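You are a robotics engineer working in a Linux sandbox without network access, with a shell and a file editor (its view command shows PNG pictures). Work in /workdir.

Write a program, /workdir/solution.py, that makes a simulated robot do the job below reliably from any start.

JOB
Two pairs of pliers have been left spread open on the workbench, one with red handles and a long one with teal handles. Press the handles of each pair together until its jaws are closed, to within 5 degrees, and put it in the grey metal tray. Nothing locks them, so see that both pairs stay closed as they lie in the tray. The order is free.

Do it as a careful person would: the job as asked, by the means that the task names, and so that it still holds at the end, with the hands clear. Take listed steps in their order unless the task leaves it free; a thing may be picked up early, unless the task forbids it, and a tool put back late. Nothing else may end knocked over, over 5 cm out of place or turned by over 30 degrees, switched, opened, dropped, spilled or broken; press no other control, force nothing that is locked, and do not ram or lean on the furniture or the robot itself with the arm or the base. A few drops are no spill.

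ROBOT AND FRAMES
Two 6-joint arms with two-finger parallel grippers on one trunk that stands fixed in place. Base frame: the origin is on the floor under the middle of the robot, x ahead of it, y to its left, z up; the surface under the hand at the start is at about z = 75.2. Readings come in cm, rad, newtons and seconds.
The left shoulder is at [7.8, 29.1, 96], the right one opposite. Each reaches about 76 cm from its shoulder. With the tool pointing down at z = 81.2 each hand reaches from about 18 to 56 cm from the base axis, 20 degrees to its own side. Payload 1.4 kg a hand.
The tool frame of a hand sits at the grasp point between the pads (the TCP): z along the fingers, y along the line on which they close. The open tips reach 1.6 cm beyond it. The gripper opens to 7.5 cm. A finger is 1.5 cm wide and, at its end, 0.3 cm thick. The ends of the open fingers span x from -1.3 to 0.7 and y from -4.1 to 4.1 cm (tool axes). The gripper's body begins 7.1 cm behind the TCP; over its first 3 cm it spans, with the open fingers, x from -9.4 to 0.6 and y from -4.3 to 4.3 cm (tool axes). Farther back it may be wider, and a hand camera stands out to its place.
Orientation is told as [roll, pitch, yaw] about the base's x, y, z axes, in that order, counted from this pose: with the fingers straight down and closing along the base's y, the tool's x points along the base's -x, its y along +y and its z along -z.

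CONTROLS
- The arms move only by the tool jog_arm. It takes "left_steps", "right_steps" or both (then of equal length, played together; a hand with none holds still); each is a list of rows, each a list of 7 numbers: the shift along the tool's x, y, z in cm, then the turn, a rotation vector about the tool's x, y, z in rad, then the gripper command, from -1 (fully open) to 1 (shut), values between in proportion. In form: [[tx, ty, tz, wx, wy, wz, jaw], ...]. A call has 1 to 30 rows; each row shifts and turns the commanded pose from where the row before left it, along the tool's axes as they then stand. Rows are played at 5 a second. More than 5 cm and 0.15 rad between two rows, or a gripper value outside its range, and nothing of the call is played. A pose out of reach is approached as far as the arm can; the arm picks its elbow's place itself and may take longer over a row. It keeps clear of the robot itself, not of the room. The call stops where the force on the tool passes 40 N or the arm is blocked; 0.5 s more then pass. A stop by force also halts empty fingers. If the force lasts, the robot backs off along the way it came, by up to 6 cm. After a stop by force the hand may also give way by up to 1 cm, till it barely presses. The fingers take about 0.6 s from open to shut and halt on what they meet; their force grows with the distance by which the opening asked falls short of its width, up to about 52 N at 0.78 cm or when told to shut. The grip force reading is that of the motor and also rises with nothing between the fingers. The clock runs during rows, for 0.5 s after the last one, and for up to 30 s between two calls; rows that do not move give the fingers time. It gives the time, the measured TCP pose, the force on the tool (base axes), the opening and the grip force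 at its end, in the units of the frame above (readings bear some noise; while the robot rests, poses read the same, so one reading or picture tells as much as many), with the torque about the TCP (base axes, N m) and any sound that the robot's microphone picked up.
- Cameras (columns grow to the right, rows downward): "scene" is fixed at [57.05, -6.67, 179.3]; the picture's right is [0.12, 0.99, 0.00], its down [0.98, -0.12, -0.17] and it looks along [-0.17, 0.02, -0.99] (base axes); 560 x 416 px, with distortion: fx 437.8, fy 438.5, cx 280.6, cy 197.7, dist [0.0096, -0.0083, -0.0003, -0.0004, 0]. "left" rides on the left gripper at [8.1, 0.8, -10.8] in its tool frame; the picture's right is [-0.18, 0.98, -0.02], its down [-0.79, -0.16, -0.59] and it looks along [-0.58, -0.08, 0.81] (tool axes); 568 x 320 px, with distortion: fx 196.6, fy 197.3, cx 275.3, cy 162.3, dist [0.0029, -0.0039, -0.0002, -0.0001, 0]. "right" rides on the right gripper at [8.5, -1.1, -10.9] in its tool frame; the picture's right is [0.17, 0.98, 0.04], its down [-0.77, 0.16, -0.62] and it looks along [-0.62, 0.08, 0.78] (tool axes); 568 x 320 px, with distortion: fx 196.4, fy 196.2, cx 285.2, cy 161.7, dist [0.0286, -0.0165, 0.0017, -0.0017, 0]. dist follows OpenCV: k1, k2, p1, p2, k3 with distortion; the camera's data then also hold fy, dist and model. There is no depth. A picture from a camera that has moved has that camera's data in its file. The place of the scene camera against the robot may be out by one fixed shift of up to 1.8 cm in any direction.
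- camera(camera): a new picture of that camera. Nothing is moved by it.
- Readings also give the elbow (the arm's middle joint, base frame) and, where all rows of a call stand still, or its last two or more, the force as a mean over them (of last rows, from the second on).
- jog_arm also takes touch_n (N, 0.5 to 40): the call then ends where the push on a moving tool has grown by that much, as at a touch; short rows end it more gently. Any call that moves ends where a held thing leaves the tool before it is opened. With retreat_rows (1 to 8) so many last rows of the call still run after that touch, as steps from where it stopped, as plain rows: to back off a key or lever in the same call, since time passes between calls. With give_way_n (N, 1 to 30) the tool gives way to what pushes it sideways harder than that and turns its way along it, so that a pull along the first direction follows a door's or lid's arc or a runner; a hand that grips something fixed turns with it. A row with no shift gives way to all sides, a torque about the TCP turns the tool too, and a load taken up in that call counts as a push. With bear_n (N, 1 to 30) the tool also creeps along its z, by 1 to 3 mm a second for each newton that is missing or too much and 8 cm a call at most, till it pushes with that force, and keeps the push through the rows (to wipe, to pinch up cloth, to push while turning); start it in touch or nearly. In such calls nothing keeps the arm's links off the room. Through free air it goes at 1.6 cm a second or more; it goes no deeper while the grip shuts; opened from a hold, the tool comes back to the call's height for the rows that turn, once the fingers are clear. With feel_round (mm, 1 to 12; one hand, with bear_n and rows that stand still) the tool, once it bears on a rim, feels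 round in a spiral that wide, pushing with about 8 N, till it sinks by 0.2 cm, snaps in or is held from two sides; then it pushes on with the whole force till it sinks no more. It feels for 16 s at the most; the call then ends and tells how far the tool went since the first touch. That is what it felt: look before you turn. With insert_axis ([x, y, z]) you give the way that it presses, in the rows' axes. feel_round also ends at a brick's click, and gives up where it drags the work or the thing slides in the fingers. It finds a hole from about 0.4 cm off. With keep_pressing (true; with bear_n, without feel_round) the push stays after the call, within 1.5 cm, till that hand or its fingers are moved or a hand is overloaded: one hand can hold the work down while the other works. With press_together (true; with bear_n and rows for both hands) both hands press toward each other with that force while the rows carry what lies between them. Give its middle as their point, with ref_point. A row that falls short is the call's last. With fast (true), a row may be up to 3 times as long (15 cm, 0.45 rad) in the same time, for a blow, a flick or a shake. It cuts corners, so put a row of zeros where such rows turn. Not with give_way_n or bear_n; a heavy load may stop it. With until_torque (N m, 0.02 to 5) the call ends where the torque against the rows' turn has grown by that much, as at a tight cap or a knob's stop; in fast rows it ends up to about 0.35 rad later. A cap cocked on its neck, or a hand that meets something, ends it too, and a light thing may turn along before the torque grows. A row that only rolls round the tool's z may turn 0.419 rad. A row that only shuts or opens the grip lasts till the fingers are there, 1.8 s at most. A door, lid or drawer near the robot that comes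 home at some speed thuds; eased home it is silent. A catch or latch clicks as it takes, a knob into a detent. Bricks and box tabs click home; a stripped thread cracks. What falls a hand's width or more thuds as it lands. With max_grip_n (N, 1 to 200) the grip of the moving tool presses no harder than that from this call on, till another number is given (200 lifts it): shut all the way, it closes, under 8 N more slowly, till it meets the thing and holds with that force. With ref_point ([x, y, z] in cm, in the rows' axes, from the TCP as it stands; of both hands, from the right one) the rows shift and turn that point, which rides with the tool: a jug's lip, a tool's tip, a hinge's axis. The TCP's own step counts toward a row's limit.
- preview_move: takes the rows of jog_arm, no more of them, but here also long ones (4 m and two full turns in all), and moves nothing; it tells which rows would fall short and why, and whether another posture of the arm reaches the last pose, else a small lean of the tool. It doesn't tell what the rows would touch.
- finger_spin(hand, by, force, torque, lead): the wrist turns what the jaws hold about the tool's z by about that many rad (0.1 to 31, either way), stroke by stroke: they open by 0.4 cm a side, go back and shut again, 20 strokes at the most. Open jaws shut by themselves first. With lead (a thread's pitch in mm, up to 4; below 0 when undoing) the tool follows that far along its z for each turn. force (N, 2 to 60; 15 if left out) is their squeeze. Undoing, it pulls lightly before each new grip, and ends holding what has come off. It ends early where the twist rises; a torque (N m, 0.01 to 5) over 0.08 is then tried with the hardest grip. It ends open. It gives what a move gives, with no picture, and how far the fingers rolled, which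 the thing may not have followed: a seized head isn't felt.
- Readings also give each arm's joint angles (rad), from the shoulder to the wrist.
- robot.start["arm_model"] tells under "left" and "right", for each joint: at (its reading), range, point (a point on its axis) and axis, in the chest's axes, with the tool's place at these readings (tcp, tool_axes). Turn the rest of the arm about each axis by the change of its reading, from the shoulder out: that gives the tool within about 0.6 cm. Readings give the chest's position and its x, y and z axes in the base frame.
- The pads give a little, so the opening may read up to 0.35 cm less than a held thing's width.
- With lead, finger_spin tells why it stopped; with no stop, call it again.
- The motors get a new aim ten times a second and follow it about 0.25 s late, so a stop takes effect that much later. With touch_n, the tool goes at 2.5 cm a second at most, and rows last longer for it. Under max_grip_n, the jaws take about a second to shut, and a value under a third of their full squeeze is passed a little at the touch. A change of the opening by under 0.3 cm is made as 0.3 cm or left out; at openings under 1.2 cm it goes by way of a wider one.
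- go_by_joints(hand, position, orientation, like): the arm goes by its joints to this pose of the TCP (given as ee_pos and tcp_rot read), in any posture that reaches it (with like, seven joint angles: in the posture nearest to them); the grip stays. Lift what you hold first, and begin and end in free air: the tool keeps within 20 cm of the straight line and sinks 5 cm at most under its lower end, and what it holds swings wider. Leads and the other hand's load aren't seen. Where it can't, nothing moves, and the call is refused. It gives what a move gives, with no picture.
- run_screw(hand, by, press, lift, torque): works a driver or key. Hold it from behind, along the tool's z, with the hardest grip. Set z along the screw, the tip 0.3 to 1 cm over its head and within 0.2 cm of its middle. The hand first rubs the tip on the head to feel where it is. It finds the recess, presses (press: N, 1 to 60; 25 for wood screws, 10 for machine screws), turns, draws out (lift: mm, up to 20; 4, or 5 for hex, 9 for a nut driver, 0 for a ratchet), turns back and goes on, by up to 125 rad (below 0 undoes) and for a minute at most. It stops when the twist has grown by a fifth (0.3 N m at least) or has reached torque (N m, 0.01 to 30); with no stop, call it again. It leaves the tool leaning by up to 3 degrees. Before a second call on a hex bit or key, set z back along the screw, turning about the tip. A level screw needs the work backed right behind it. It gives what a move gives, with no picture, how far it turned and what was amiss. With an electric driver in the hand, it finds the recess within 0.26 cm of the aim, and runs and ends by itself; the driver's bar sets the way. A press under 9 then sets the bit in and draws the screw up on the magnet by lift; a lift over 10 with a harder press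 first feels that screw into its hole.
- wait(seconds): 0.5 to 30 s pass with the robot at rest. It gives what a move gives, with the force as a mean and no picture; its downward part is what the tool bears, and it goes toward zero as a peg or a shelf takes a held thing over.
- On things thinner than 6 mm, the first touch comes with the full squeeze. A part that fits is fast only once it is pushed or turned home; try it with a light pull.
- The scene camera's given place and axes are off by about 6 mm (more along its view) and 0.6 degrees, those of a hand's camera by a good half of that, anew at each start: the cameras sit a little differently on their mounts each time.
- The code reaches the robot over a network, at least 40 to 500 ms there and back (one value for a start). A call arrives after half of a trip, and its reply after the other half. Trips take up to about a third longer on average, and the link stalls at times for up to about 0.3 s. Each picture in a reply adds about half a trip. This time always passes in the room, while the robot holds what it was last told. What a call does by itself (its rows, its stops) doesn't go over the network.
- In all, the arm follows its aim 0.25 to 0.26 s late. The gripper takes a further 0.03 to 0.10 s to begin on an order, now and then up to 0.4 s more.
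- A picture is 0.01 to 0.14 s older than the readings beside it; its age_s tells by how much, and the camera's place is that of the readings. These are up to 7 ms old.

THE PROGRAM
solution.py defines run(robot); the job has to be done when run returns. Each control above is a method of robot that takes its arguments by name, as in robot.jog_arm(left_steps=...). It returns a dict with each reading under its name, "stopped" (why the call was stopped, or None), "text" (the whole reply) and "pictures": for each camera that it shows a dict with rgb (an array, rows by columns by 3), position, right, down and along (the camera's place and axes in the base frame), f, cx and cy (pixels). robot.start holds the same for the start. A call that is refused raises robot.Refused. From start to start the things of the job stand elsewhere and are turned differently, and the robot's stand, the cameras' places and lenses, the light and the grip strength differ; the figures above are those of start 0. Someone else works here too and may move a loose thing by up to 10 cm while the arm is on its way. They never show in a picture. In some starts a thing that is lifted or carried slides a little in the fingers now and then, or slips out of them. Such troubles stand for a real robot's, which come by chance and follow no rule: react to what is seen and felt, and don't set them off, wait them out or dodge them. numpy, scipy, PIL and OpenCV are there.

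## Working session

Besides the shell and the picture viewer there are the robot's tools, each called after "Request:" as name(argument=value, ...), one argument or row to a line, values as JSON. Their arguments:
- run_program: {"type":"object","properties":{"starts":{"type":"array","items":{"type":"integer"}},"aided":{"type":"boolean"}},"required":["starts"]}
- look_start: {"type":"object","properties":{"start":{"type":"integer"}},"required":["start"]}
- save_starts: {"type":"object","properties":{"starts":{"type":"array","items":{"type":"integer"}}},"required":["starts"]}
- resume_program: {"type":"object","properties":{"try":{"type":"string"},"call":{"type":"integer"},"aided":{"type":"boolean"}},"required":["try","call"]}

Start 0 reads:
t: 0.0
left_ee_pos: [29.52, 15.56, 101.57]
left_tcp_rot: [-0.007, 0.0, 0.0]
left_contact_force: [0.6, 0.7, -0.4]
left_moment: [-0.01, 0.02, -0.02]
left_finger_gap: 7.51
left_gripper_force: 0.1
left_joint angles: [0.473, 0.166, 0.0, 1.504, 1.468, 1.564, 0.475]
left_elbow: [11.7, 27.1, 122.01]
right_ee_pos: [25.57, -9.59, 101.79]
right_tcp_rot: [-0.004, -0.004, 0.002]
right_contact_force: [-0.2, -0.1, -0.2]
right_moment: [0.07, 0.02, 0.02]
right_finger_gap: 7.51
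right_gripper_force: 0.0
right_joint angles: [0.707, 0.175, 0.0, 1.484, 1.484, 1.576, 0.705]
right_elbow: [11.0, -25.71, 122.0]
chest position: [-0.01, 0.01, 96.0]
chest axes: [[1.0, -0.0004, 0.0], [0.0004, 1.0, 0.0], [0.0, 0.0, 1.0]]
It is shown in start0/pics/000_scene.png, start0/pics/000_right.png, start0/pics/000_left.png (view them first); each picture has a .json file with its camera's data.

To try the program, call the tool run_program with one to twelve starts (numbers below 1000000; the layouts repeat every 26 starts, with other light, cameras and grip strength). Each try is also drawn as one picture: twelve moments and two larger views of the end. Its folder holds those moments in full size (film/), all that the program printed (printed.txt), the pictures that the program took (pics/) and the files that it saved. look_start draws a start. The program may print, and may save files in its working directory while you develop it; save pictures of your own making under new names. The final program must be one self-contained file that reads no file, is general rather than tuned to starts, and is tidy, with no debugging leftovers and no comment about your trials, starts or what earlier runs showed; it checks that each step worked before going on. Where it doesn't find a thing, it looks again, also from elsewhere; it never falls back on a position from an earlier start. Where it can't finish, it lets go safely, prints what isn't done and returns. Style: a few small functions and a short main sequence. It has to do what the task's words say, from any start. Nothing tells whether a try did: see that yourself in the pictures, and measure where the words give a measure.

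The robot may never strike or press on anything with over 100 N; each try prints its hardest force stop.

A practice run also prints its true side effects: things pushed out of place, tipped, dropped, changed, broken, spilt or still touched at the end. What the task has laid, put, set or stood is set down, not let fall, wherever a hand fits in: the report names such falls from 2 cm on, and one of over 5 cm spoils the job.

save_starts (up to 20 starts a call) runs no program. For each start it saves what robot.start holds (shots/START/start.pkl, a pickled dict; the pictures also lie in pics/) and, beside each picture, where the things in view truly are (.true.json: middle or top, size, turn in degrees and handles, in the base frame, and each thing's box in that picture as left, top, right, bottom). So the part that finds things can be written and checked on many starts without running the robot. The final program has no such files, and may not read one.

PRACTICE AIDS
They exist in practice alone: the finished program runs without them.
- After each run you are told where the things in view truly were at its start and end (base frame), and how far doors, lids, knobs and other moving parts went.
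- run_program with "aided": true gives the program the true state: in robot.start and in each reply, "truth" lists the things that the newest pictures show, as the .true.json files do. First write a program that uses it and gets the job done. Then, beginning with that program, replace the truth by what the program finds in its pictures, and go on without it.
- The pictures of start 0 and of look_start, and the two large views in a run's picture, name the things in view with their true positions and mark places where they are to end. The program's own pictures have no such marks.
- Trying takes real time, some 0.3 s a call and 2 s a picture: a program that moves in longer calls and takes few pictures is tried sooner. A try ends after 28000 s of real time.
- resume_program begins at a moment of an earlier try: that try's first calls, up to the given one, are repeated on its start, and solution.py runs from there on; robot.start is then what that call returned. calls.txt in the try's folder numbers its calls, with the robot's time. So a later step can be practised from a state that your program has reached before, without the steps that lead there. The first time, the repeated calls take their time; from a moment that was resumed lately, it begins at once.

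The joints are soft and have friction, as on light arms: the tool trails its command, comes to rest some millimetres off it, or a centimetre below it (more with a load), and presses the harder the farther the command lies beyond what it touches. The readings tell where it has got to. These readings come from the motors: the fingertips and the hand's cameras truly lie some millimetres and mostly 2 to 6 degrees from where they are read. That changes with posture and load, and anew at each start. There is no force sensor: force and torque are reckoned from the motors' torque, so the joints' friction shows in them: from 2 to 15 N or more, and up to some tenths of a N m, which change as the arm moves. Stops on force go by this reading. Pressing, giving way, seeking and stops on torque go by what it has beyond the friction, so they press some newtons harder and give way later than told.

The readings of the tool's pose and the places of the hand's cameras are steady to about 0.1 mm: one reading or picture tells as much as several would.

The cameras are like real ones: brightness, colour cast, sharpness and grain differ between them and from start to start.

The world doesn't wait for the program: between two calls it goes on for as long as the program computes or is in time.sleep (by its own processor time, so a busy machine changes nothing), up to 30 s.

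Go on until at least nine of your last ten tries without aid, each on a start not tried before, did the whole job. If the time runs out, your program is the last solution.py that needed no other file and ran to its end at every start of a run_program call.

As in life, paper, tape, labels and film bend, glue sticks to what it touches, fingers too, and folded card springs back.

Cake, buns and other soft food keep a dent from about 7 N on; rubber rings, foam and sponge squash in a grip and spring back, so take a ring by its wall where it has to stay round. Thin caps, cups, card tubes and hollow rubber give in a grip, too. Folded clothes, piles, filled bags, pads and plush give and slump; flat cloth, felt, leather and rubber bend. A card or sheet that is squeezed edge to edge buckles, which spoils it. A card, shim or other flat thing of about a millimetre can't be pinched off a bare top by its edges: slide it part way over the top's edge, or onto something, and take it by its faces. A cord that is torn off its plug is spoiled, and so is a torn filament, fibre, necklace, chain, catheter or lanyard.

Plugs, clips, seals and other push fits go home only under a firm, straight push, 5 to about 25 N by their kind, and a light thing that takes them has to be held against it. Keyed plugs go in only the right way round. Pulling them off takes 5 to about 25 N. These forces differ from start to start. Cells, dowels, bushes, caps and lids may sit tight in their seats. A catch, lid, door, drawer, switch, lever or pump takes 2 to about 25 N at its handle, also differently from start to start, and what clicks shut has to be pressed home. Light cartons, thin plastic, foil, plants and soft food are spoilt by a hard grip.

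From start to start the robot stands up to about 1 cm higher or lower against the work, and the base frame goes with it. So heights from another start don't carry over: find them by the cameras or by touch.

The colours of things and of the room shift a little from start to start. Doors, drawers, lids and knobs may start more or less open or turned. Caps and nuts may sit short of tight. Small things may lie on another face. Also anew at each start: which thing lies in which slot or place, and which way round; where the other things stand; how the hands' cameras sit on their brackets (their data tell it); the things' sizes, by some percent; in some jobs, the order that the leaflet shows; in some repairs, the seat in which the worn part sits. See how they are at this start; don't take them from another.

```bash
cd /workdir; ls -laR . | head -50; cat start0/pics/*.json; nproc; python3 -c "import cv2,scipy,numpy;print(cv2.__version__,scipy.__version__,numpy.__version__)"
```

```text
.:
total 16
drwxr-xr-x  4 agent agent 4096 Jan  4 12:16 .
drwxr-xr-x 22 root  root  4096 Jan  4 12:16 ..
drwxr-xr-x  2 agent agent 4096 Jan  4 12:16 pics
drwxr-xr-x  3 agent agent 4096 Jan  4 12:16 start0

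./pics:
total 8
drwxr-xr-x 2 agent agent 4096 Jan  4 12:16 .
drwxr-xr-x 4 agent agent 4096 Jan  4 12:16 ..

./start0:
total 12
drwxr-xr-x 3 agent agent 4096 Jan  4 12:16 .
drwxr-xr-x 4 agent agent 4096 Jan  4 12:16 ..
drwxr-xr-x 2 agent agent 4096 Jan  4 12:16 pics

./start0/pics:
total 920
drwxr-xr-x 2 agent agent   4096 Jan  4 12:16 .
drwxr-xr-x 3 agent agent   4096 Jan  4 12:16 ..
-rw-r--r-- 1 agent agent    275 Jan  1  1970 000_left.json
-rw-r--r-- 1 agent agent 292477 Jan  1  1970 000_left.png
-rw-r--r-- 1 agent agent    275 Jan  1  1970 000_right.json
-rw-r--r-- 1 agent agent 260817 Jan  1  1970 000_right.png
-rw-r--r-- 1 agent agent    273 Jan  1  1970 000_scene.json
-rw-r--r-- 1 agent agent 360653 Jan  1  1970 000_scene.png
{"position": [21.34, 16.47, 112.34], "right": [0.1753, 0.9844, 0.016], "down": [0.7952, -0.1512, 0.5872], "along": [0.5805, -0.0902, -0.8092], "f": 196.6, "cx": 275.3, "cy": 162.3, "fy": 197.3, "dist": [0.0029, -0.0039, -0.0002, -0.0001, 0], "model": "radial", "age_s": 0.07}{"position": [17.07, -10.84, 112.61], "right": [-0.1726, 0.984, -0.0429], "down": [0.7653, 0.1614, 0.6231], "along": [0.6201, 0.0748, -0.781], "f": 196.4, "cx": 285.2, "cy": 161.7, "fy": 196.2, "dist": [0.0286, -0.0165, 0.0017, -0.0017, 0], "model": "radial", "age_s": 0.074}{"position": [57.05, -6.67, 179.3], "right": [0.1233, 0.9924, 0.0], "down": [0.9781, -0.1215, -0.1689], "along": [-0.1676, 0.0208, -0.9856], "f": 437.8, "cx": 280.6, "cy": 197.7, "fy": 438.5, "dist": [0.0096, -0.0083, -0.0003, -0.0004, 0], "model": "radial", "age_s": 0.09}2
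4.12.0 1.16.1 2.3.5
```

View /workdir/start0/pics/000_scene.png

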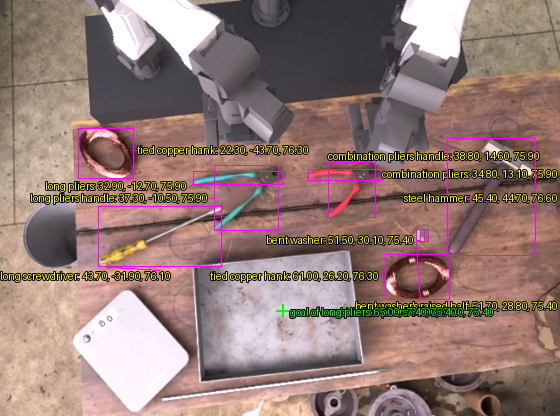

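View /workdir/start0/pics/000_right.png

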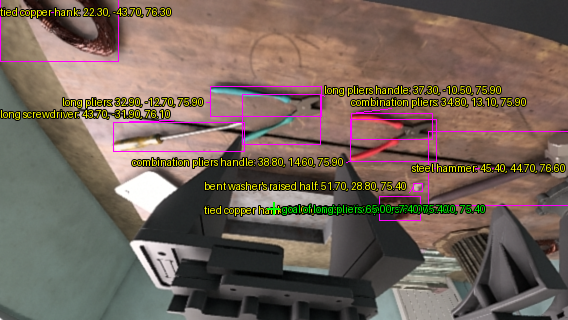

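View /workdir/start0/pics/000_left.png

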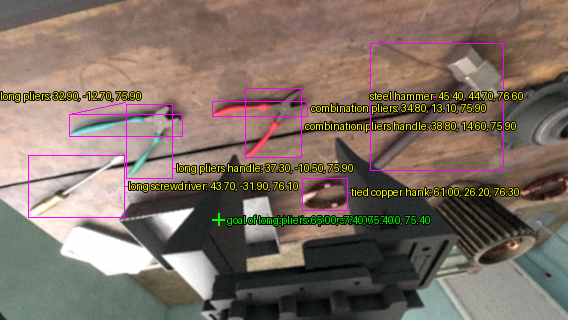

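Request:
save_starts(
  starts=[0,1,2,3,4,5,6,7,8,9,10,11,12],
)

```text
shots/0: start.pkl, pics/000_scene.true.json, pics/000_right.true.json, pics/000_left.true.json
shots/1: start.pkl, pics/000_scene.true.json, pics/000_right.true.json, pics/000_left.true.json
shots/2: start.pkl, pics/000_scene.true.json, pics/000_right.true.json, pics/000_left.true.json
shots/3: start.pkl, pics/000_scene.true.json, pics/000_right.true.json, pics/000_left.true.json
shots/4: start.pkl, pics/000_scene.true.json, pics/000_right.true.json, pics/000_left.true.json
shots/5: start.pkl, 
shots/6: start.pkl, 
shots/7: start.pkl, 
shots/8: start.pkl, pics/000_scene.true.json, pics/000_right.true.json, pics/000_left.true.json
shots/9: start.pkl, pics/000_scene.true.json, pics/000_right.true.json, pics/000_left.true.json
shots/10: start.pkl, pics/000_scene.true.json, pics/000_right.true.json, pics/000_left.true.json
shots/11: start.pkl, pics/000_scene.true.json, pics/000_right.true.json, pics/000_left.true.json
shots/12: start.pkl, pics/000_scene.true.json, pics/000_right.true.json, pics/000_left.true.json
```

```bash
cd /workdir; ls -R shots/0 shots/5; cat shots/0/pics/000_scene.true.json; python3 -c "
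import pickle
d=pickle.load(open('shots/0/start.pkl','rb'))
for k,v in d.items():
    if k=='pictures':
        for c,p in v.items(): print(c,{a:(b if a!='rgb' else b.shape) for a,b in p.items()})
    else: print(k,v)
"
```

```text
shots/0:
pics
start.pkl

shots/0/pics:
000_left.json
000_left.png
000_left.true.json
000_right.json
000_right.png
000_right.true.json
000_scene.json
000_scene.png
000_scene.true.json

shots/5:
pics
start.pkl

shots/5/pics:
000_left.json
000_left.png
000_right.json
000_right.png
000_scene.json
000_scene.png
{"time_s": 0.0, "things": [{"name": "combination pliers handle", "centre": [38.8, 14.6, 75.9], "moves": "turns", "axis": [0.0, 0.0, 1.0], "pivot": [35.3, 17.8, 75.8], "now": 32.0, "shut_open": [0.0, 32.0], "box": [328, 162, 375, 217]}, {"name": "combination pliers", "centre": [34.8, 13.1, 75.9], "size": [17.8, 4.2, 1.4], "yaw": 92.0, "tilt": 0, "foot_top_z": [75.2, 76.6], "box": [308, 169, 381, 180]}, {"name": "copper scrap tray", "top": [65.0, -7.4, 75.4], "size": [33.8, 23.2], "yaw": 88.0}, {"name": "long pliers handle", "centre": [37.3, -10.5, 75.9], "moves": "turns", "axis": [0.0, 0.0, 1.0], "pivot": [33.0, -5.6, 75.8], "now": 32.0, "shut_open": [0.0, 32.0], "box": [214, 165, 278, 230]}, {"name": "long pliers", "centre": [32.9, -12.7, 75.9], "size": [21.2, 3.9, 1.4], "yaw": 92.0, "tilt": 0, "foot_top_z": [75.2, 76.6], "box": [193, 171, 282, 184]}, {"name": "bent washer's raised half", "centre": [51.7, 28.8, 75.4], "moves": "turns", "axis": [-0.99, -0.13, 0.0], "pivot": [51.6, 29.4, 75.6], "now": 0.0, "shut_open": [0.0, 30.0], "box": [416, 229, 424, 241]}, {"name": "bent washer", "centre": [51.5, 30.1, 75.4], "size": [1.4, 3.0, 0.4], "yaw": 98.0, "tilt": 0, "foot_top_z": [75.2, 75.6], "box": [420, 229, 428, 241]}, {"name": "tied copper hank",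 "centre": [61.0, 26.2, 76.3], "size": [15.0, 9.8, 2.2], "yaw": 95.0, "tilt": 0, "foot_top_z": [75.2, 77.4], "box": [385, 254, 449, 299]}, {"name": "tied copper hank", "centre": [22.3, -43.7, 76.3], "size": [15.0, 9.8, 2.2], "yaw": 43.0, "tilt": 180, "foot_top_z": [75.2, 77.4], "box": [78, 128, 133, 178]}, {"name": "steel hammer", "centre": [45.4, 44.7, 76.6], "size": [29.6, 12.7, 3.7], "yaw": 139.0, "tilt": 2, "foot_top_z": [74.3, 78.9], "box": [447, 138, 535, 255]}, {"name": "long screwdriver", "centre": [43.7, -31.9, 76.1], "size": [29.9, 2.6, 2.6], "yaw": 108.0, "tilt": 2, "foot_top_z": [74.2, 78.0], "box": [98, 206, 221, 266]}]}stopped None
text t: 0.0
left_ee_pos: [29.52, 15.56, 101.57]
left_tcp_rot: [-0.007, 0.0, 0.0]
left_contact_force: [0.6, 0.7, -0.4]
left_moment: [-0.01, 0.02, -0.02]
left_finger_gap: 7.51
left_gripper_force: 0.1
left_joint angles: [0.473, 0.166, 0.0, 1.504, 1.468, 1.564, 0.475]
left_elbow: [11.7, 27.1, 122.01]
right_ee_pos: [25.57, -9.59, 101.79]
right_tcp_rot: [-0.004, -0.004, 0.002]
right_contact_force: [-0.2, -0.1, -0.2]
right_moment: [0.07, 0.02, 0.02]
right_finger_gap: 7.51
right_gripper_force: 0.0
right_joint angles: [0.707, 0.175, 0.0, 1.484, 1.484, 1.576, 0.705]
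right_elbow: [11.0, -25.71, 122.0]
chest position: [-0.01, 0.01, 96.0]
chest axes: [[1.0, -0.0004, 0.0], [0.0004, 1.0, 0.0], [0.0, 0.0, 1.0]]
t 0.0
left_ee_pos [29.52, 15.56, 101.57]
left_tcp_rot [-0.007, 0.0, 0.0]
left_contact_force [0.6, 0.7, -0.4]
left_moment [-0.01, 0.02, -0.02]
left_finger_gap 7.51
left_gripper_force 0.1
left_joint angles [0.473, 0.166, 0.0, 1.504, 1.468, 1.564, 0.475]
left_elbow [11.7, 27.1, 122.01]
right_ee_pos [25.57, -9.59, 101.79]
right_tcp_rot [-0.004, -0.004, 0.002]
right_contact_force [-0.2, -0.1, -0.2]
right_moment [0.07, 0.02, 0.02]
right_finger_gap 7.51
right_gripper_force 0.0
right_joint angles [0.707, 0.175, 0.0, 1.484, 1.484, 1.576, 0.705]
right_elbow [11.0, -25.71, 122.0]
chest position [-0.01, 0.01, 96.0]
chest axes [[1.0, -0.0004, 0.0], [0.0004, 1.0, 0.0], [0.0, 0.0, 1.0]]
scene {'position': array([ 57.05,  -6.67, 179.3 ]), 'right': array([0.1233, 0.9924, 0.    ]), 'down': array([ 0.9781, -0.1215, -0.1689]), 'along': array([-0.1676,  0.0208, -0.9856]), 'f': 437.8, 'cx': 280.6, 'cy': 197.7, 'fy': 438.5, 'dist': array([ 0.0096, -0.0083, -0.0003, -0.0004,  0.    ]), 'model': 'radial', 'age_s': 0.09, 'rgb': (416, 560, 3)}
right {'position': array([ 17.07, -10.84, 112.61]), 'right': array([-0.1726,  0.984 , -0.0429]), 'down': array([0.7653, 0.1614, 0.6231]), 'along': array([ 0.6201,  0.0748, -0.781 ]), 'f': 196.4, 'cx': 285.2, 'cy': 161.7, 'fy': 196.2, 'dist': array([ 0.0286, -0.0165,  0.0017, -0.0017,  0.    ]), 'model': 'radial', 'age_s': 0.074, 'rgb': (320, 568, 3)}
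left {'position': array([ 21.34,  16.47, 112.34]), 'right': array([0.1753, 0.9844, 0.016 ]), 'down': array([ 0.7952, -0.1512,  0.5872]), 'along': array([ 0.5805, -0.0902, -0.8092]), 'f': 196.6, 'cx': 275.3, 'cy': 162.3, 'fy': 197.3, 'dist': array([ 0.0029, -0.0039, -0.0002, -0.0001,  0.    ]), 'model': 'radial', 'age_s': 0.07, 'rgb': (320, 568, 3)}
arm_model {'left': {'at': [0.47386, 0.16581, 0.0, 1.50395, 1.46765, 1.56434, 0.47473], 'range': [[-2.58309, 3.01942], [-1.53589, 2.05949], [0.0, 0.0], [0.03491, 3.05433], [-1.53589, 1.53589], [0.03491, 3.10669], [-2.05949, 2.05949]], 'point': [[6.0, 30.0, -4.09], [7.78, 29.09, 0.0], [7.78, 29.09, 0.0], [11.66, 27.1, 26.04], [33.88, 15.7, 29.59], [37.42, 13.89, 22.21], [33.91, 15.66, 18.66]], 'axis': [[0.0, 0.0, -1.0], [0.4563, 0.8898, 0.0], [0.0, 0.0, 0.0], [0.4563, 0.8898, 0.0], [0.4563, 0.8898, 0.0], [0.8898, -0.4563, 0.0042], [-0.0008, 0.0076, 1.0]], 'slides': [False, False, False, False, False, False, False], 'tcp': [29.52, 15.56, 5.56], 'tool_axes': [[-1.0, -0.0009, -0.0008], [-0.0008, 1.0, -0.0076], [0.0008, -0.0076, -1.0]]}, 'right': {'at': [0.70756, 0.17383, 0.0, 1.48423, 1.48318, 1.57533, 0.70494], 'range': [[-2.58309, 3.01942], [-1.53589, 2.05949], [0.0, 0.0], [0.03491, 3.05433], [-1.53589, 1.53589], [0.03491, 3.10669], [-2.05949, 2.05949]], 'point': [[6.0, -30.0, -4.09], [7.52, -28.7, 0.0], [7.52, -28.7, 0.0], [10.99, -25.73, 26.0], [29.93, -9.53, 29.84], [32.94, -6.96, 22.44], [29.95, -9.54, 18.91]], 'axis': [[0.0, 0.0, 1.0], [-0.65, 0.76, 0.0], [0.0, 0.0, 0.0], [-0.65, 0.76, 0.0], [-0.65, 0.76, 0.0], [-0.76, -0.65, -0.0003], [0.0031, -0.0032, -1.0]], 'slides': [False, False, False, False, False, False, False], 'tcp': [25.59, -9.59, 5.8], 'tool_axes': [[-1.0, -0.0026, -0.0031], [-0.0026, 1.0, -0.0032], [0.0031, -0.0032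, -1.0]]}}
```

Request:
save_starts(
  starts=[13,14,15,16,17,18,19,20,21,22,23,24,25],
)

```text
shots/13: start.pkl, 
shots/14: start.pkl, pics/000_scene.true.json, pics/000_right.true.json, pics/000_left.true.json
shots/15: start.pkl, pics/000_scene.true.json, pics/000_right.true.json, pics/000_left.true.json
shots/16: start.pkl, pics/000_scene.true.json, pics/000_right.true.json, pics/000_left.true.json
shots/17: start.pkl, pics/000_scene.true.json, pics/000_right.true.json, pics/000_left.true.json
shots/18: start.pkl, pics/000_scene.true.json, pics/000_right.true.json, pics/000_left.true.json
shots/19: start.pkl, pics/000_scene.true.json, pics/000_right.true.json, pics/000_left.true.json
shots/20: start.pkl, pics/000_scene.true.json, pics/000_right.true.json, pics/000_left.true.json
shots/21: start.pkl, pics/000_scene.true.json, pics/000_right.true.json, pics/000_left.true.json
shots/22: start.pkl, pics/000_scene.true.json, pics/000_right.true.json, pics/000_left.true.json
shots/23: start.pkl, pics/000_scene.true.json, pics/000_right.true.json, pics/000_left.true.json
shots/24: start.pkl, pics/000_scene.true.json, pics/000_right.true.json, pics/000_left.true.json
shots/25: start.pkl, pics/000_scene.true.json, pics/000_right.true.json, pics/000_left.true.json
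```

```bash
cd /workdir; cat > montage.py <<'E'
import sys,cv2,numpy as np
out=sys.argv[1]; cols=int(sys.argv[2]); fs=sys.argv[3:]
ims=[]
for f in fs:
    im=cv2.imread(f); cv2.putText(im,f.replace('pics/','')[-40:],(3,14),0,0.5,(0,255,255),1); ims.append(im)
h=max(i.shape[0] for i in ims); w=max(i.shape[1] for i in ims)
rows=(len(ims)+cols-1)//cols
M=np.zeros((rows*h,cols*w,3),np.uint8)
for k,i in enumerate(ims): M[k//cols*h:k//cols*h+i.shape[0],k%cols*w:k%cols*w+i.shape[1]]=i
cv2.imwrite(out,M)
E
python3 montage.py m1.png 3 $(for i in 0 1 2 3 4 5 6 7 8; do echo shots/$i/pics/000_scene.png; done)
python3 montage.py m2.png 3 $(for i in 9 10 11 12 13 14 15 16 17; do echo shots/$i/pics/000_scene.png; done)
python3 montage.py m3.png 3 $(for i in 18 19 20 21 22 23 24 25; do echo shots/$i/pics/000_scene.png; done)
python3 - <<'E'
import json,os
for s in range(26):
    f=f'shots/{s}/pics/000_scene.true.json'
    if not os.path.exists(f): print(s,'none'); continue
    print(s)
    for t in json.load(open(f))['things']:
        if 'pliers' in t['name'] or 'tray' in t['name']:
            t.pop('box'); print('   ',t)
E
```

```text
0
    {'name': 'combination pliers handle', 'centre': [38.8, 14.6, 75.9], 'moves': 'turns', 'axis': [0.0, 0.0, 1.0], 'pivot': [35.3, 17.8, 75.8], 'now': 32.0, 'shut_open': [0.0, 32.0]}
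    {'name': 'combination pliers', 'centre': [34.8, 13.1, 75.9], 'size': [17.8, 4.2, 1.4], 'yaw': 92.0, 'tilt': 0, 'foot_top_z': [75.2, 76.6]}Traceback (most recent call last):
  File "<stdin>", line 8, in <module>
KeyError: 'box'
```

```bash
cd /workdir; python3 - <<'E'
import json,os
for s in range(26):
    f=f'shots/{s}/pics/000_scene.true.json'
    if not os.path.exists(f): print(s,'none'); continue
    print(s, [t['name'] for t in json.load(open(f))['things'] if not('pliers' in t['name'] or 'tray' in t['name'])])
    for t in json.load(open(f))['things']:
        if 'pliers' in t['name'] or 'tray' in t['name']:
            print('   ',*[v for k,v in t.items() if k not in('box','moves','axis','tilt')])
E
```

```text
0 ["bent washer's raised half", 'bent washer', 'tied copper hank', 'tied copper hank', 'steel hammer', 'long screwdriver']
    combination pliers handle [38.8, 14.6, 75.9] [35.3, 17.8, 75.8] 32.0 [0.0, 32.0]
    combination pliers [34.8, 13.1, 75.9] [17.8, 4.2, 1.4] 92.0 [75.2, 76.6]
    copper scrap tray [65.0, -7.4, 75.4] [33.8, 23.2] 88.0
    long pliers handle [37.3, -10.5, 75.9] [33.0, -5.6, 75.8] 32.0 [0.0, 32.0]
    long pliers [32.9, -12.7, 75.9] [21.2, 3.9, 1.4] 92.0 [75.2, 76.6]
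1 ["bent washer's raised half", 'bent washer', 'long screwdriver', 'tied copper hank', 'steel hammer', 'tied copper hank']
    combination pliers handle [35.6, 16.8, 76.2] [31.9, 19.7, 76.1] 32.0 [0.0, 32.0]
    combination pliers [31.7, 15.0, 76.2] [17.8, 4.2, 1.4] 98.0 [75.4, 76.9]
    copper scrap tray [61.4, -5.8, 75.7] [30.7, 22.4] 81.0
    long pliers handle [35.7, -10.1, 76.2] [31.4, -5.2, 76.1] 32.0 [0.0, 32.0]
    long pliers [31.2, -12.3, 76.2] [21.2, 3.9, 1.4] 91.0 [75.4, 76.9]
    copper scrap tray [61.4, -5.8, 78.2] [32.1, 23.9, 5.5] 81.0 [75.4, 80.9]
2 ["bent washer's raised half", 'bent washer', 'tied copper hank', 'tied copper hank', 'steel hammer', 'long screwdriver']
    combination pliers handle [36.3, 9.2, 74.8] [32.9, 12.4, 74.7] 32.0 [0.0, 32.0]
    combination pliers [32.3, 7.7, 74.8] [17.8, 4.2, 1.4] 92.0 [74.0, 75.5]
    copper scrap tray [64.3, -9.3, 74.3] [34.7, 23.2] 97.0
    long pliers handle [38.0, -15.5, 74.8] [32.5, -12.0, 74.7] 32.0 [0.0, 32.0]
    long pliers [34.3, -18.9, 74.8] [21.2, 3.9, 1.4] 107.0 [74.1, 75.5]
    copper scrap tray [64.3, -9.3, 76.8] [36.3, 24.7, 5.5] 97.0 [74.1, 79.5]
3 ["bent washer's raised half", 'bent washer', 'steel hammer', 'tied copper hank', 'tied copper hank', 'long screwdriver']
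    combination pliers handle [36.2, 25.2, 75.8] [31.9, 26.9, 75.8] 32.0 [0.0, 32.0]
    combination pliers [33.1, 22.4, 75.8] [17.8, 4.2, 1.4] 114.0 [75.1, 76.6]
    copper scrap tray [64.9, 3.3, 75.4] [34.9, 24.9] 95.0
    long pliers handle [38.4, -3.5, 75.8] [33.5, 0.9, 75.8] 32.0 [0.0, 32.0]
    long pliers [34.3, -6.2, 75.8] [21.2, 3.9, 1.4] 99.0 [75.1, 76.6]
    copper scrap tray [64.9, 3.3, 78.1] [36.5, 26.5, 5.9] 95.0 [75.1, 81.0]
4 ['steel hammer', 'tied copper hank', 'bent washer', "bent washer's raised half", 'bearing housing']
    combination pliers handle [41.0, 11.0, 75.7] [36.8, 13.1, 75.6] 32.0 [0.0, 32.0]
    combination pliers [37.6, 8.4, 75.7] [17.8, 4.2, 1.4] 109.0 [75.0, 76.4]
    copper scrap tray [65.3, -9.6, 75.2] [32.8, 25.7] 91.0
    long pliers handle [40.1, -15.9, 75.7] [35.2, -11.6, 75.6] 32.0 [0.0, 32.0]
    long pliers [35.9, -18.6, 75.7] [21.2, 3.9, 1.4] 98.0 [75.0, 76.4]
5 none
6 none
7 none
8 ['tied copper hank', "bent washer's raised half", 'bent washer', 'steel hammer', 'tied copper hank', 'long screwdriver']
    combination pliers handle [45.0, 12.0, 76.1] [42.7, 16.1, 76.0] 32.0 [0.0, 32.0]
    combination pliers [40.8, 11.8, 76.1] [17.8, 4.2, 1.4] 75.0 [75.4, 76.8]
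    copper scrap tray [69.0, -11.4, 75.6] [31.7, 24.2] 91.0
    long pliers handle [41.0, -14.3, 76.1] [37.9, -8.6, 76.0] 32.0 [0.0, 32.0]
    long pliers [36.2, -15.6, 76.1] [21.2, 3.9, 1.4] 79.0 [75.4, 76.8]
9 ['tied copper hank', "bent washer's raised half", 'bent washer', 'long screwdriver', 'tied copper hank', 'steel hammer']
    combination pliers handle [36.1, 12.9, 75.0] [32.4, 15.8, 75.0] 32.0 [0.0, 32.0]
    combination pliers [32.3, 11.0, 75.0] [17.8, 4.2, 1.4] 97.0 [74.3, 75.8]
    copper scrap tray [63.9, -7.2, 74.6] [35.3, 24.3] 93.0
    long pliers handle [36.6, -12.1, 75.0] [31.2, -8.4, 75.0] 32.0 [0.0, 32.0]
    long pliers [32.8, -15.3, 75.0] [21.2, 3.9, 1.4] 105.0 [74.3, 75.8]
    copper scrap tray [63.9, -7.2, 77.1] [36.9, 25.9, 5.6] 93.0 [74.3, 79.9]
10 ['tied copper hank', 'steel hammer', 'long screwdriver', 'bearing housing']
    combination pliers handle [47.9, 6.4, 75.2] [45.1, 10.2, 75.1] 32.0 [0.0, 32.0]
    combination pliers [43.7, 5.7, 75.2] [17.8, 4.2, 1.4] 81.0 [74.4, 75.9]
    copper scrap tray [70.3, -19.9, 74.7] [31.2, 23.9] 85.0
    long pliers handle [42.9, -19.2, 75.2] [38.0, -14.8, 75.1] 32.0 [0.0, 32.0]
    long pliers [38.7, -21.9, 75.2] [21.2, 3.9, 1.4] 98.0 [74.5, 75.9]
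    copper scrap tray [70.3, -19.9, 77.3] [32.7, 25.4, 5.6] 85.0 [74.5, 80.1]
11 ["bent washer's raised half", 'bent washer', 'tied copper hank', 'long screwdriver', 'tied copper hank', 'steel hammer']
    combination pliers handle [37.3, 16.7, 76.0] [33.8, 19.9, 75.9] 32.0 [0.0, 32.0]
    combination pliers [33.3, 15.2, 76.0] [17.8, 4.2, 1.4] 93.0 [75.2, 76.7]
    copper scrap tray [62.1, -5.5, 75.5] [32.4, 22.1] 83.0
    long pliers handle [35.3, -9.2, 76.0] [30.8, -4.5, 75.9] 32.0 [0.0, 32.0]
    long pliers [31.0, -11.6, 76.0] [21.2, 3.9, 1.4] 94.0 [75.3, 76.7]
    copper scrap tray [62.1, -5.5, 77.9] [33.9, 23.5, 5.2] 83.0 [75.3, 80.4]
12 ['long screwdriver', 'tied copper hank', 'tied copper hank', "bent washer's raised half", 'bent washer', 'scrap scale tare button']
    combination pliers handle [38.6, 18.0, 75.3] [35.9, 21.8, 75.3] 32.0 [0.0, 32.0]
    combination pliers [34.4, 17.3, 75.3] [17.8, 4.2, 1.4] 81.0 [74.6, 76.0]
    copper scrap tray [60.5, -6.4, 74.9] [34.8, 22.5] 83.0
    long pliers handle [34.3, -10.0, 75.3] [30.8, -4.6, 75.3] 32.0 [0.0, 32.0]
    long pliers [29.6, -11.6, 75.3] [21.2, 3.9, 1.4] 83.0 [74.6, 76.0]
    copper scrap tray [60.5, -6.4, 77.5] [36.4, 23.9, 5.8] 83.0 [74.6, 80.4]
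13 none
14 ['steel hammer', 'tied copper hank', 'long screwdriver', 'bearing housing', "bent washer's raised half", 'bent washer']
    combination pliers handle [42.7, 9.4, 76.4] [40.3, 13.4, 76.4] 32.0 [0.0, 32.0]
    combination pliers [38.5, 9.1, 76.4] [17.8, 4.2, 1.4] 76.0 [75.7, 77.2]
    copper scrap tray [66.2, -10.7, 76.0] [32.4, 23.2] 92.0
    long pliers handle [40.7, -17.8, 76.4] [36.8, -12.6, 76.4] 32.0 [0.0, 32.0]
    long pliers [36.2, -19.7, 76.4] [21.2, 3.9, 1.4] 88.0 [75.7, 77.2]
    copper scrap tray [66.2, -10.7, 78.5] [33.8, 24.7, 5.6] 92.0 [75.7, 81.4]
15 ['tied copper hank', 'long screwdriver', "bent washer's raised half", 'bent washer', 'tied copper hank', 'scrap scale', 'scrap scale tare button', 'steel hammer']
    combination pliers handle [36.0, 15.4, 76.4] [31.8, 17.5, 76.3] 32.0 [0.0, 32.0]
    combination pliers [32.5, 12.9, 76.4] [17.8, 4.2, 1.4] 108.0 [75.6, 77.1]
    copper scrap tray [60.7, -10.3, 75.9] [31.5, 23.4] 95.0
    long pliers handle [35.6, -14.6, 76.4] [31.5, -9.6, 76.3] 32.0 [0.0, 32.0]
    long pliers [31.1, -16.7, 76.4] [21.2, 3.9, 1.4] 90.0 [75.6, 77.1]
    copper scrap tray [60.7, -10.3, 78.4] [33.0, 24.9, 5.4] 95.0 [75.7, 81.1]
16 ["bent washer's raised half", 'bent washer', 'long screwdriver', 'tied copper hank', 'tied copper hank', 'steel hammer', 'long steel drift']
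    combination pliers handle [35.6, 11.2, 75.4] [31.8, 14.0, 75.3] 32.0 [0.0, 32.0]
    combination pliers [31.8, 9.2, 75.4] [17.8, 4.2, 1.4] 99.0 [74.6, 76.1]
    copper scrap tray [63.5, -12.0, 74.9] [34.6, 25.6] 88.0
    long pliers handle [35.5, -16.5, 75.4] [32.1, -10.9, 75.3] 32.0 [0.0, 32.0]
    long pliers [30.7, -17.9, 75.4] [21.2, 3.9, 1.4] 82.0 [74.6, 76.1]
    copper scrap tray [63.5, -12.0, 77.2] [36.2, 27.3, 5.1] 88.0 [74.7, 79.8]
17 ['long screwdriver', 'tied copper hank', 'steel hammer', 'bearing housing', 'scrap scale tare button', 'bent washer', "bent washer's raised half"]
    combination pliers handle [40.5, 15.1, 76.4] [37.2, 18.4, 76.4] 32.0 [0.0, 32.0]
    combination pliers [36.4, 13.7, 76.4] [17.8, 4.2, 1.4] 90.0 [75.7, 77.2]
    copper scrap tray [61.1, -11.5, 76.0] [34.1, 22.1] 83.0
    long pliers handle [35.4, -9.6, 76.4] [30.5, -5.3, 76.4] 32.0 [0.0, 32.0]
    long pliers [31.3, -12.4, 76.4] [21.2, 3.9, 1.4] 100.0 [75.7, 77.2]
    copper scrap tray [61.1, -11.5, 78.7] [35.6, 23.5, 5.9] 83.0 [75.7, 81.6]
18 ['tied copper hank', 'long screwdriver', 'tied copper hank', "bent washer's raised half"]
    combination pliers handle [42.5, 14.5, 75.0] [38.9, 17.4, 75.0] 32.0 [0.0, 32.0]
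    combination pliers [38.6, 12.7, 75.0] [17.8, 4.2, 1.4] 96.0 [74.3, 75.7]
    copper scrap tray [69.2, -11.0, 74.5] [31.5, 24.8] 87.0
    long pliers handle [41.3, -12.1, 75.0] [37.2, -6.9, 75.0] 32.0 [0.0, 32.0]
    long pliers [36.7, -14.0, 75.0] [21.2, 3.9, 1.4] 88.0 [74.3, 75.7]
19 ['steel hammer', 'bent washer', "bent washer's raised half", 'bearing housing', 'tied copper hank']
    combination pliers handle [38.1, 10.3, 75.8] [33.9, 12.3, 75.8] 32.0 [0.0, 32.0]
    combination pliers [34.7, 7.7, 75.8] [17.8, 4.2, 1.4] 110.0 [75.1, 76.5]
    copper scrap tray [69.7, -12.1, 75.3] [35.2, 24.9] 93.0
    long pliers handle [41.7, -18.0, 75.8] [37.0, -13.4, 75.8] 32.0 [0.0, 32.0]
    long pliers [37.4, -20.5, 75.8] [21.2, 3.9, 1.4] 96.0 [75.1, 76.5]
20 ["bent washer's raised half", 'bent washer', 'tied copper hank', 'tied copper hank', 'steel hammer']
    combination pliers handle [39.7, 15.9, 76.3] [36.2, 19.0, 76.2] 32.0 [0.0, 32.0]
    combination pliers [35.7, 14.3, 76.3] [17.8, 4.2, 1.4] 93.0 [75.6, 77.0]
    copper scrap tray [66.5, -7.6, 75.8] [32.0, 25.7] 84.0
    long pliers handle [37.9, -11.0, 76.3] [32.5, -7.4, 76.2] 32.0 [0.0, 32.0]
    long pliers [34.2, -14.3, 76.3] [21.2, 3.9, 1.4] 107.0 [75.6, 77.0]
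21 ['tied copper hank', 'long screwdriver', "bent washer's raised half", 'bent washer', 'tied copper hank', 'steel hammer']
    combination pliers handle [38.1, 9.8, 74.8] [35.7, 13.7, 74.8] 32.0 [0.0, 32.0]
    combination pliers [33.9, 9.4, 74.8] [17.8, 4.2, 1.4] 77.0 [74.1, 75.6]
    copper scrap tray [62.6, -15.9, 74.4] [33.4, 22.4] 84.0
    long pliers handle [35.4, -17.8, 74.8] [32.1, -12.3, 74.8] 32.0 [0.0, 32.0]
    long pliers [30.6, -19.2, 74.8] [21.2, 3.9, 1.4] 81.0 [74.1, 75.6]
    copper scrap tray [62.6, -15.9, 76.9] [34.9, 23.8, 5.6] 84.0 [74.1, 79.7]
22 ["bent washer's raised half", 'bent washer', 'tied copper hank', 'tied copper hank', 'steel hammer', 'long screwdriver']
    combination pliers handle [40.5, 16.5, 75.4] [37.1, 19.7, 75.3] 32.0 [0.0, 32.0]
    combination pliers [36.5, 15.0, 75.4] [17.8, 4.2, 1.4] 92.0 [74.6, 76.1]
    copper scrap tray [67.4, -8.0, 74.9] [31.7, 24.0] 89.0
    long pliers handle [39.9, -9.9, 75.4] [35.3, -5.3, 75.3] 32.0 [0.0, 32.0]
    long pliers [35.6, -12.4, 75.4] [21.2, 3.9, 1.4] 95.0 [74.6, 76.1]
    copper scrap tray [67.4, -8.0, 77.6] [33.2, 25.5, 5.9] 89.0 [74.7, 80.6]
23 ['steel hammer', 'tied copper hank', 'bent washer', "bent washer's raised half", 'long screwdriver']
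    combination pliers handle [39.8, 9.6, 76.2] [36.6, 13.1, 76.2] 32.0 [0.0, 32.0]
    combination pliers [35.7, 8.4, 76.2] [17.8, 4.2, 1.4] 88.0 [75.5, 77.0]
    copper scrap tray [61.9, -12.4, 75.8] [30.3, 25.0] 84.0
    long pliers handle [36.2, -16.5, 76.2] [31.8, -11.7, 76.2] 32.0 [0.0, 32.0]
    long pliers [31.9, -18.9, 76.2] [21.2, 3.9, 1.4] 93.0 [75.5, 77.0]
    copper scrap tray [61.9, -12.4, 78.3] [31.7, 26.6, 5.5] 84.0 [75.5, 81.0]
24 ['bent washer', "bent washer's raised half", 'tied copper hank', 'tied copper hank', 'long screwdriver']
    combination pliers handle [43.9, 4.6, 76.6] [41.4, 8.6, 76.5] 32.0 [0.0, 32.0]
    combination pliers [39.6, 4.2, 76.6] [17.8, 4.2, 1.4] 77.0 [75.8, 77.3]
    copper scrap tray [68.8, -16.5, 76.1] [33.7, 23.1] 82.0
    long pliers handle [41.5, -18.3, 76.6] [36.6, -13.9, 76.5] 32.0 [0.0, 32.0]
    long pliers [37.4, -21.0, 76.6] [21.2, 3.9, 1.4] 98.0 [75.8, 77.3]
    copper scrap tray [68.8, -16.5, 78.8] [35.3, 24.6, 5.9] 82.0 [75.8, 81.8]
25 ['long screwdriver', 'tied copper hank', 'tied copper hank', "bent washer's raised half", 'bent washer']
    combination pliers handle [42.8, 14.2, 75.0] [40.0, 17.9, 75.0] 32.0 [0.0, 32.0]
    combination pliers [38.6, 13.4, 75.0] [17.8, 4.2, 1.4] 82.0 [74.3, 75.8]
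    copper scrap tray [66.1, -9.4, 74.5] [32.6, 23.1] 80.0
    long pliers handle [40.1, -12.6, 75.0] [37.0, -6.8, 75.0] 32.0 [0.0, 32.0]
    long pliers [35.3, -13.8, 75.0] [21.2, 3.9, 1.4] 79.0 [74.3, 75.8]
```

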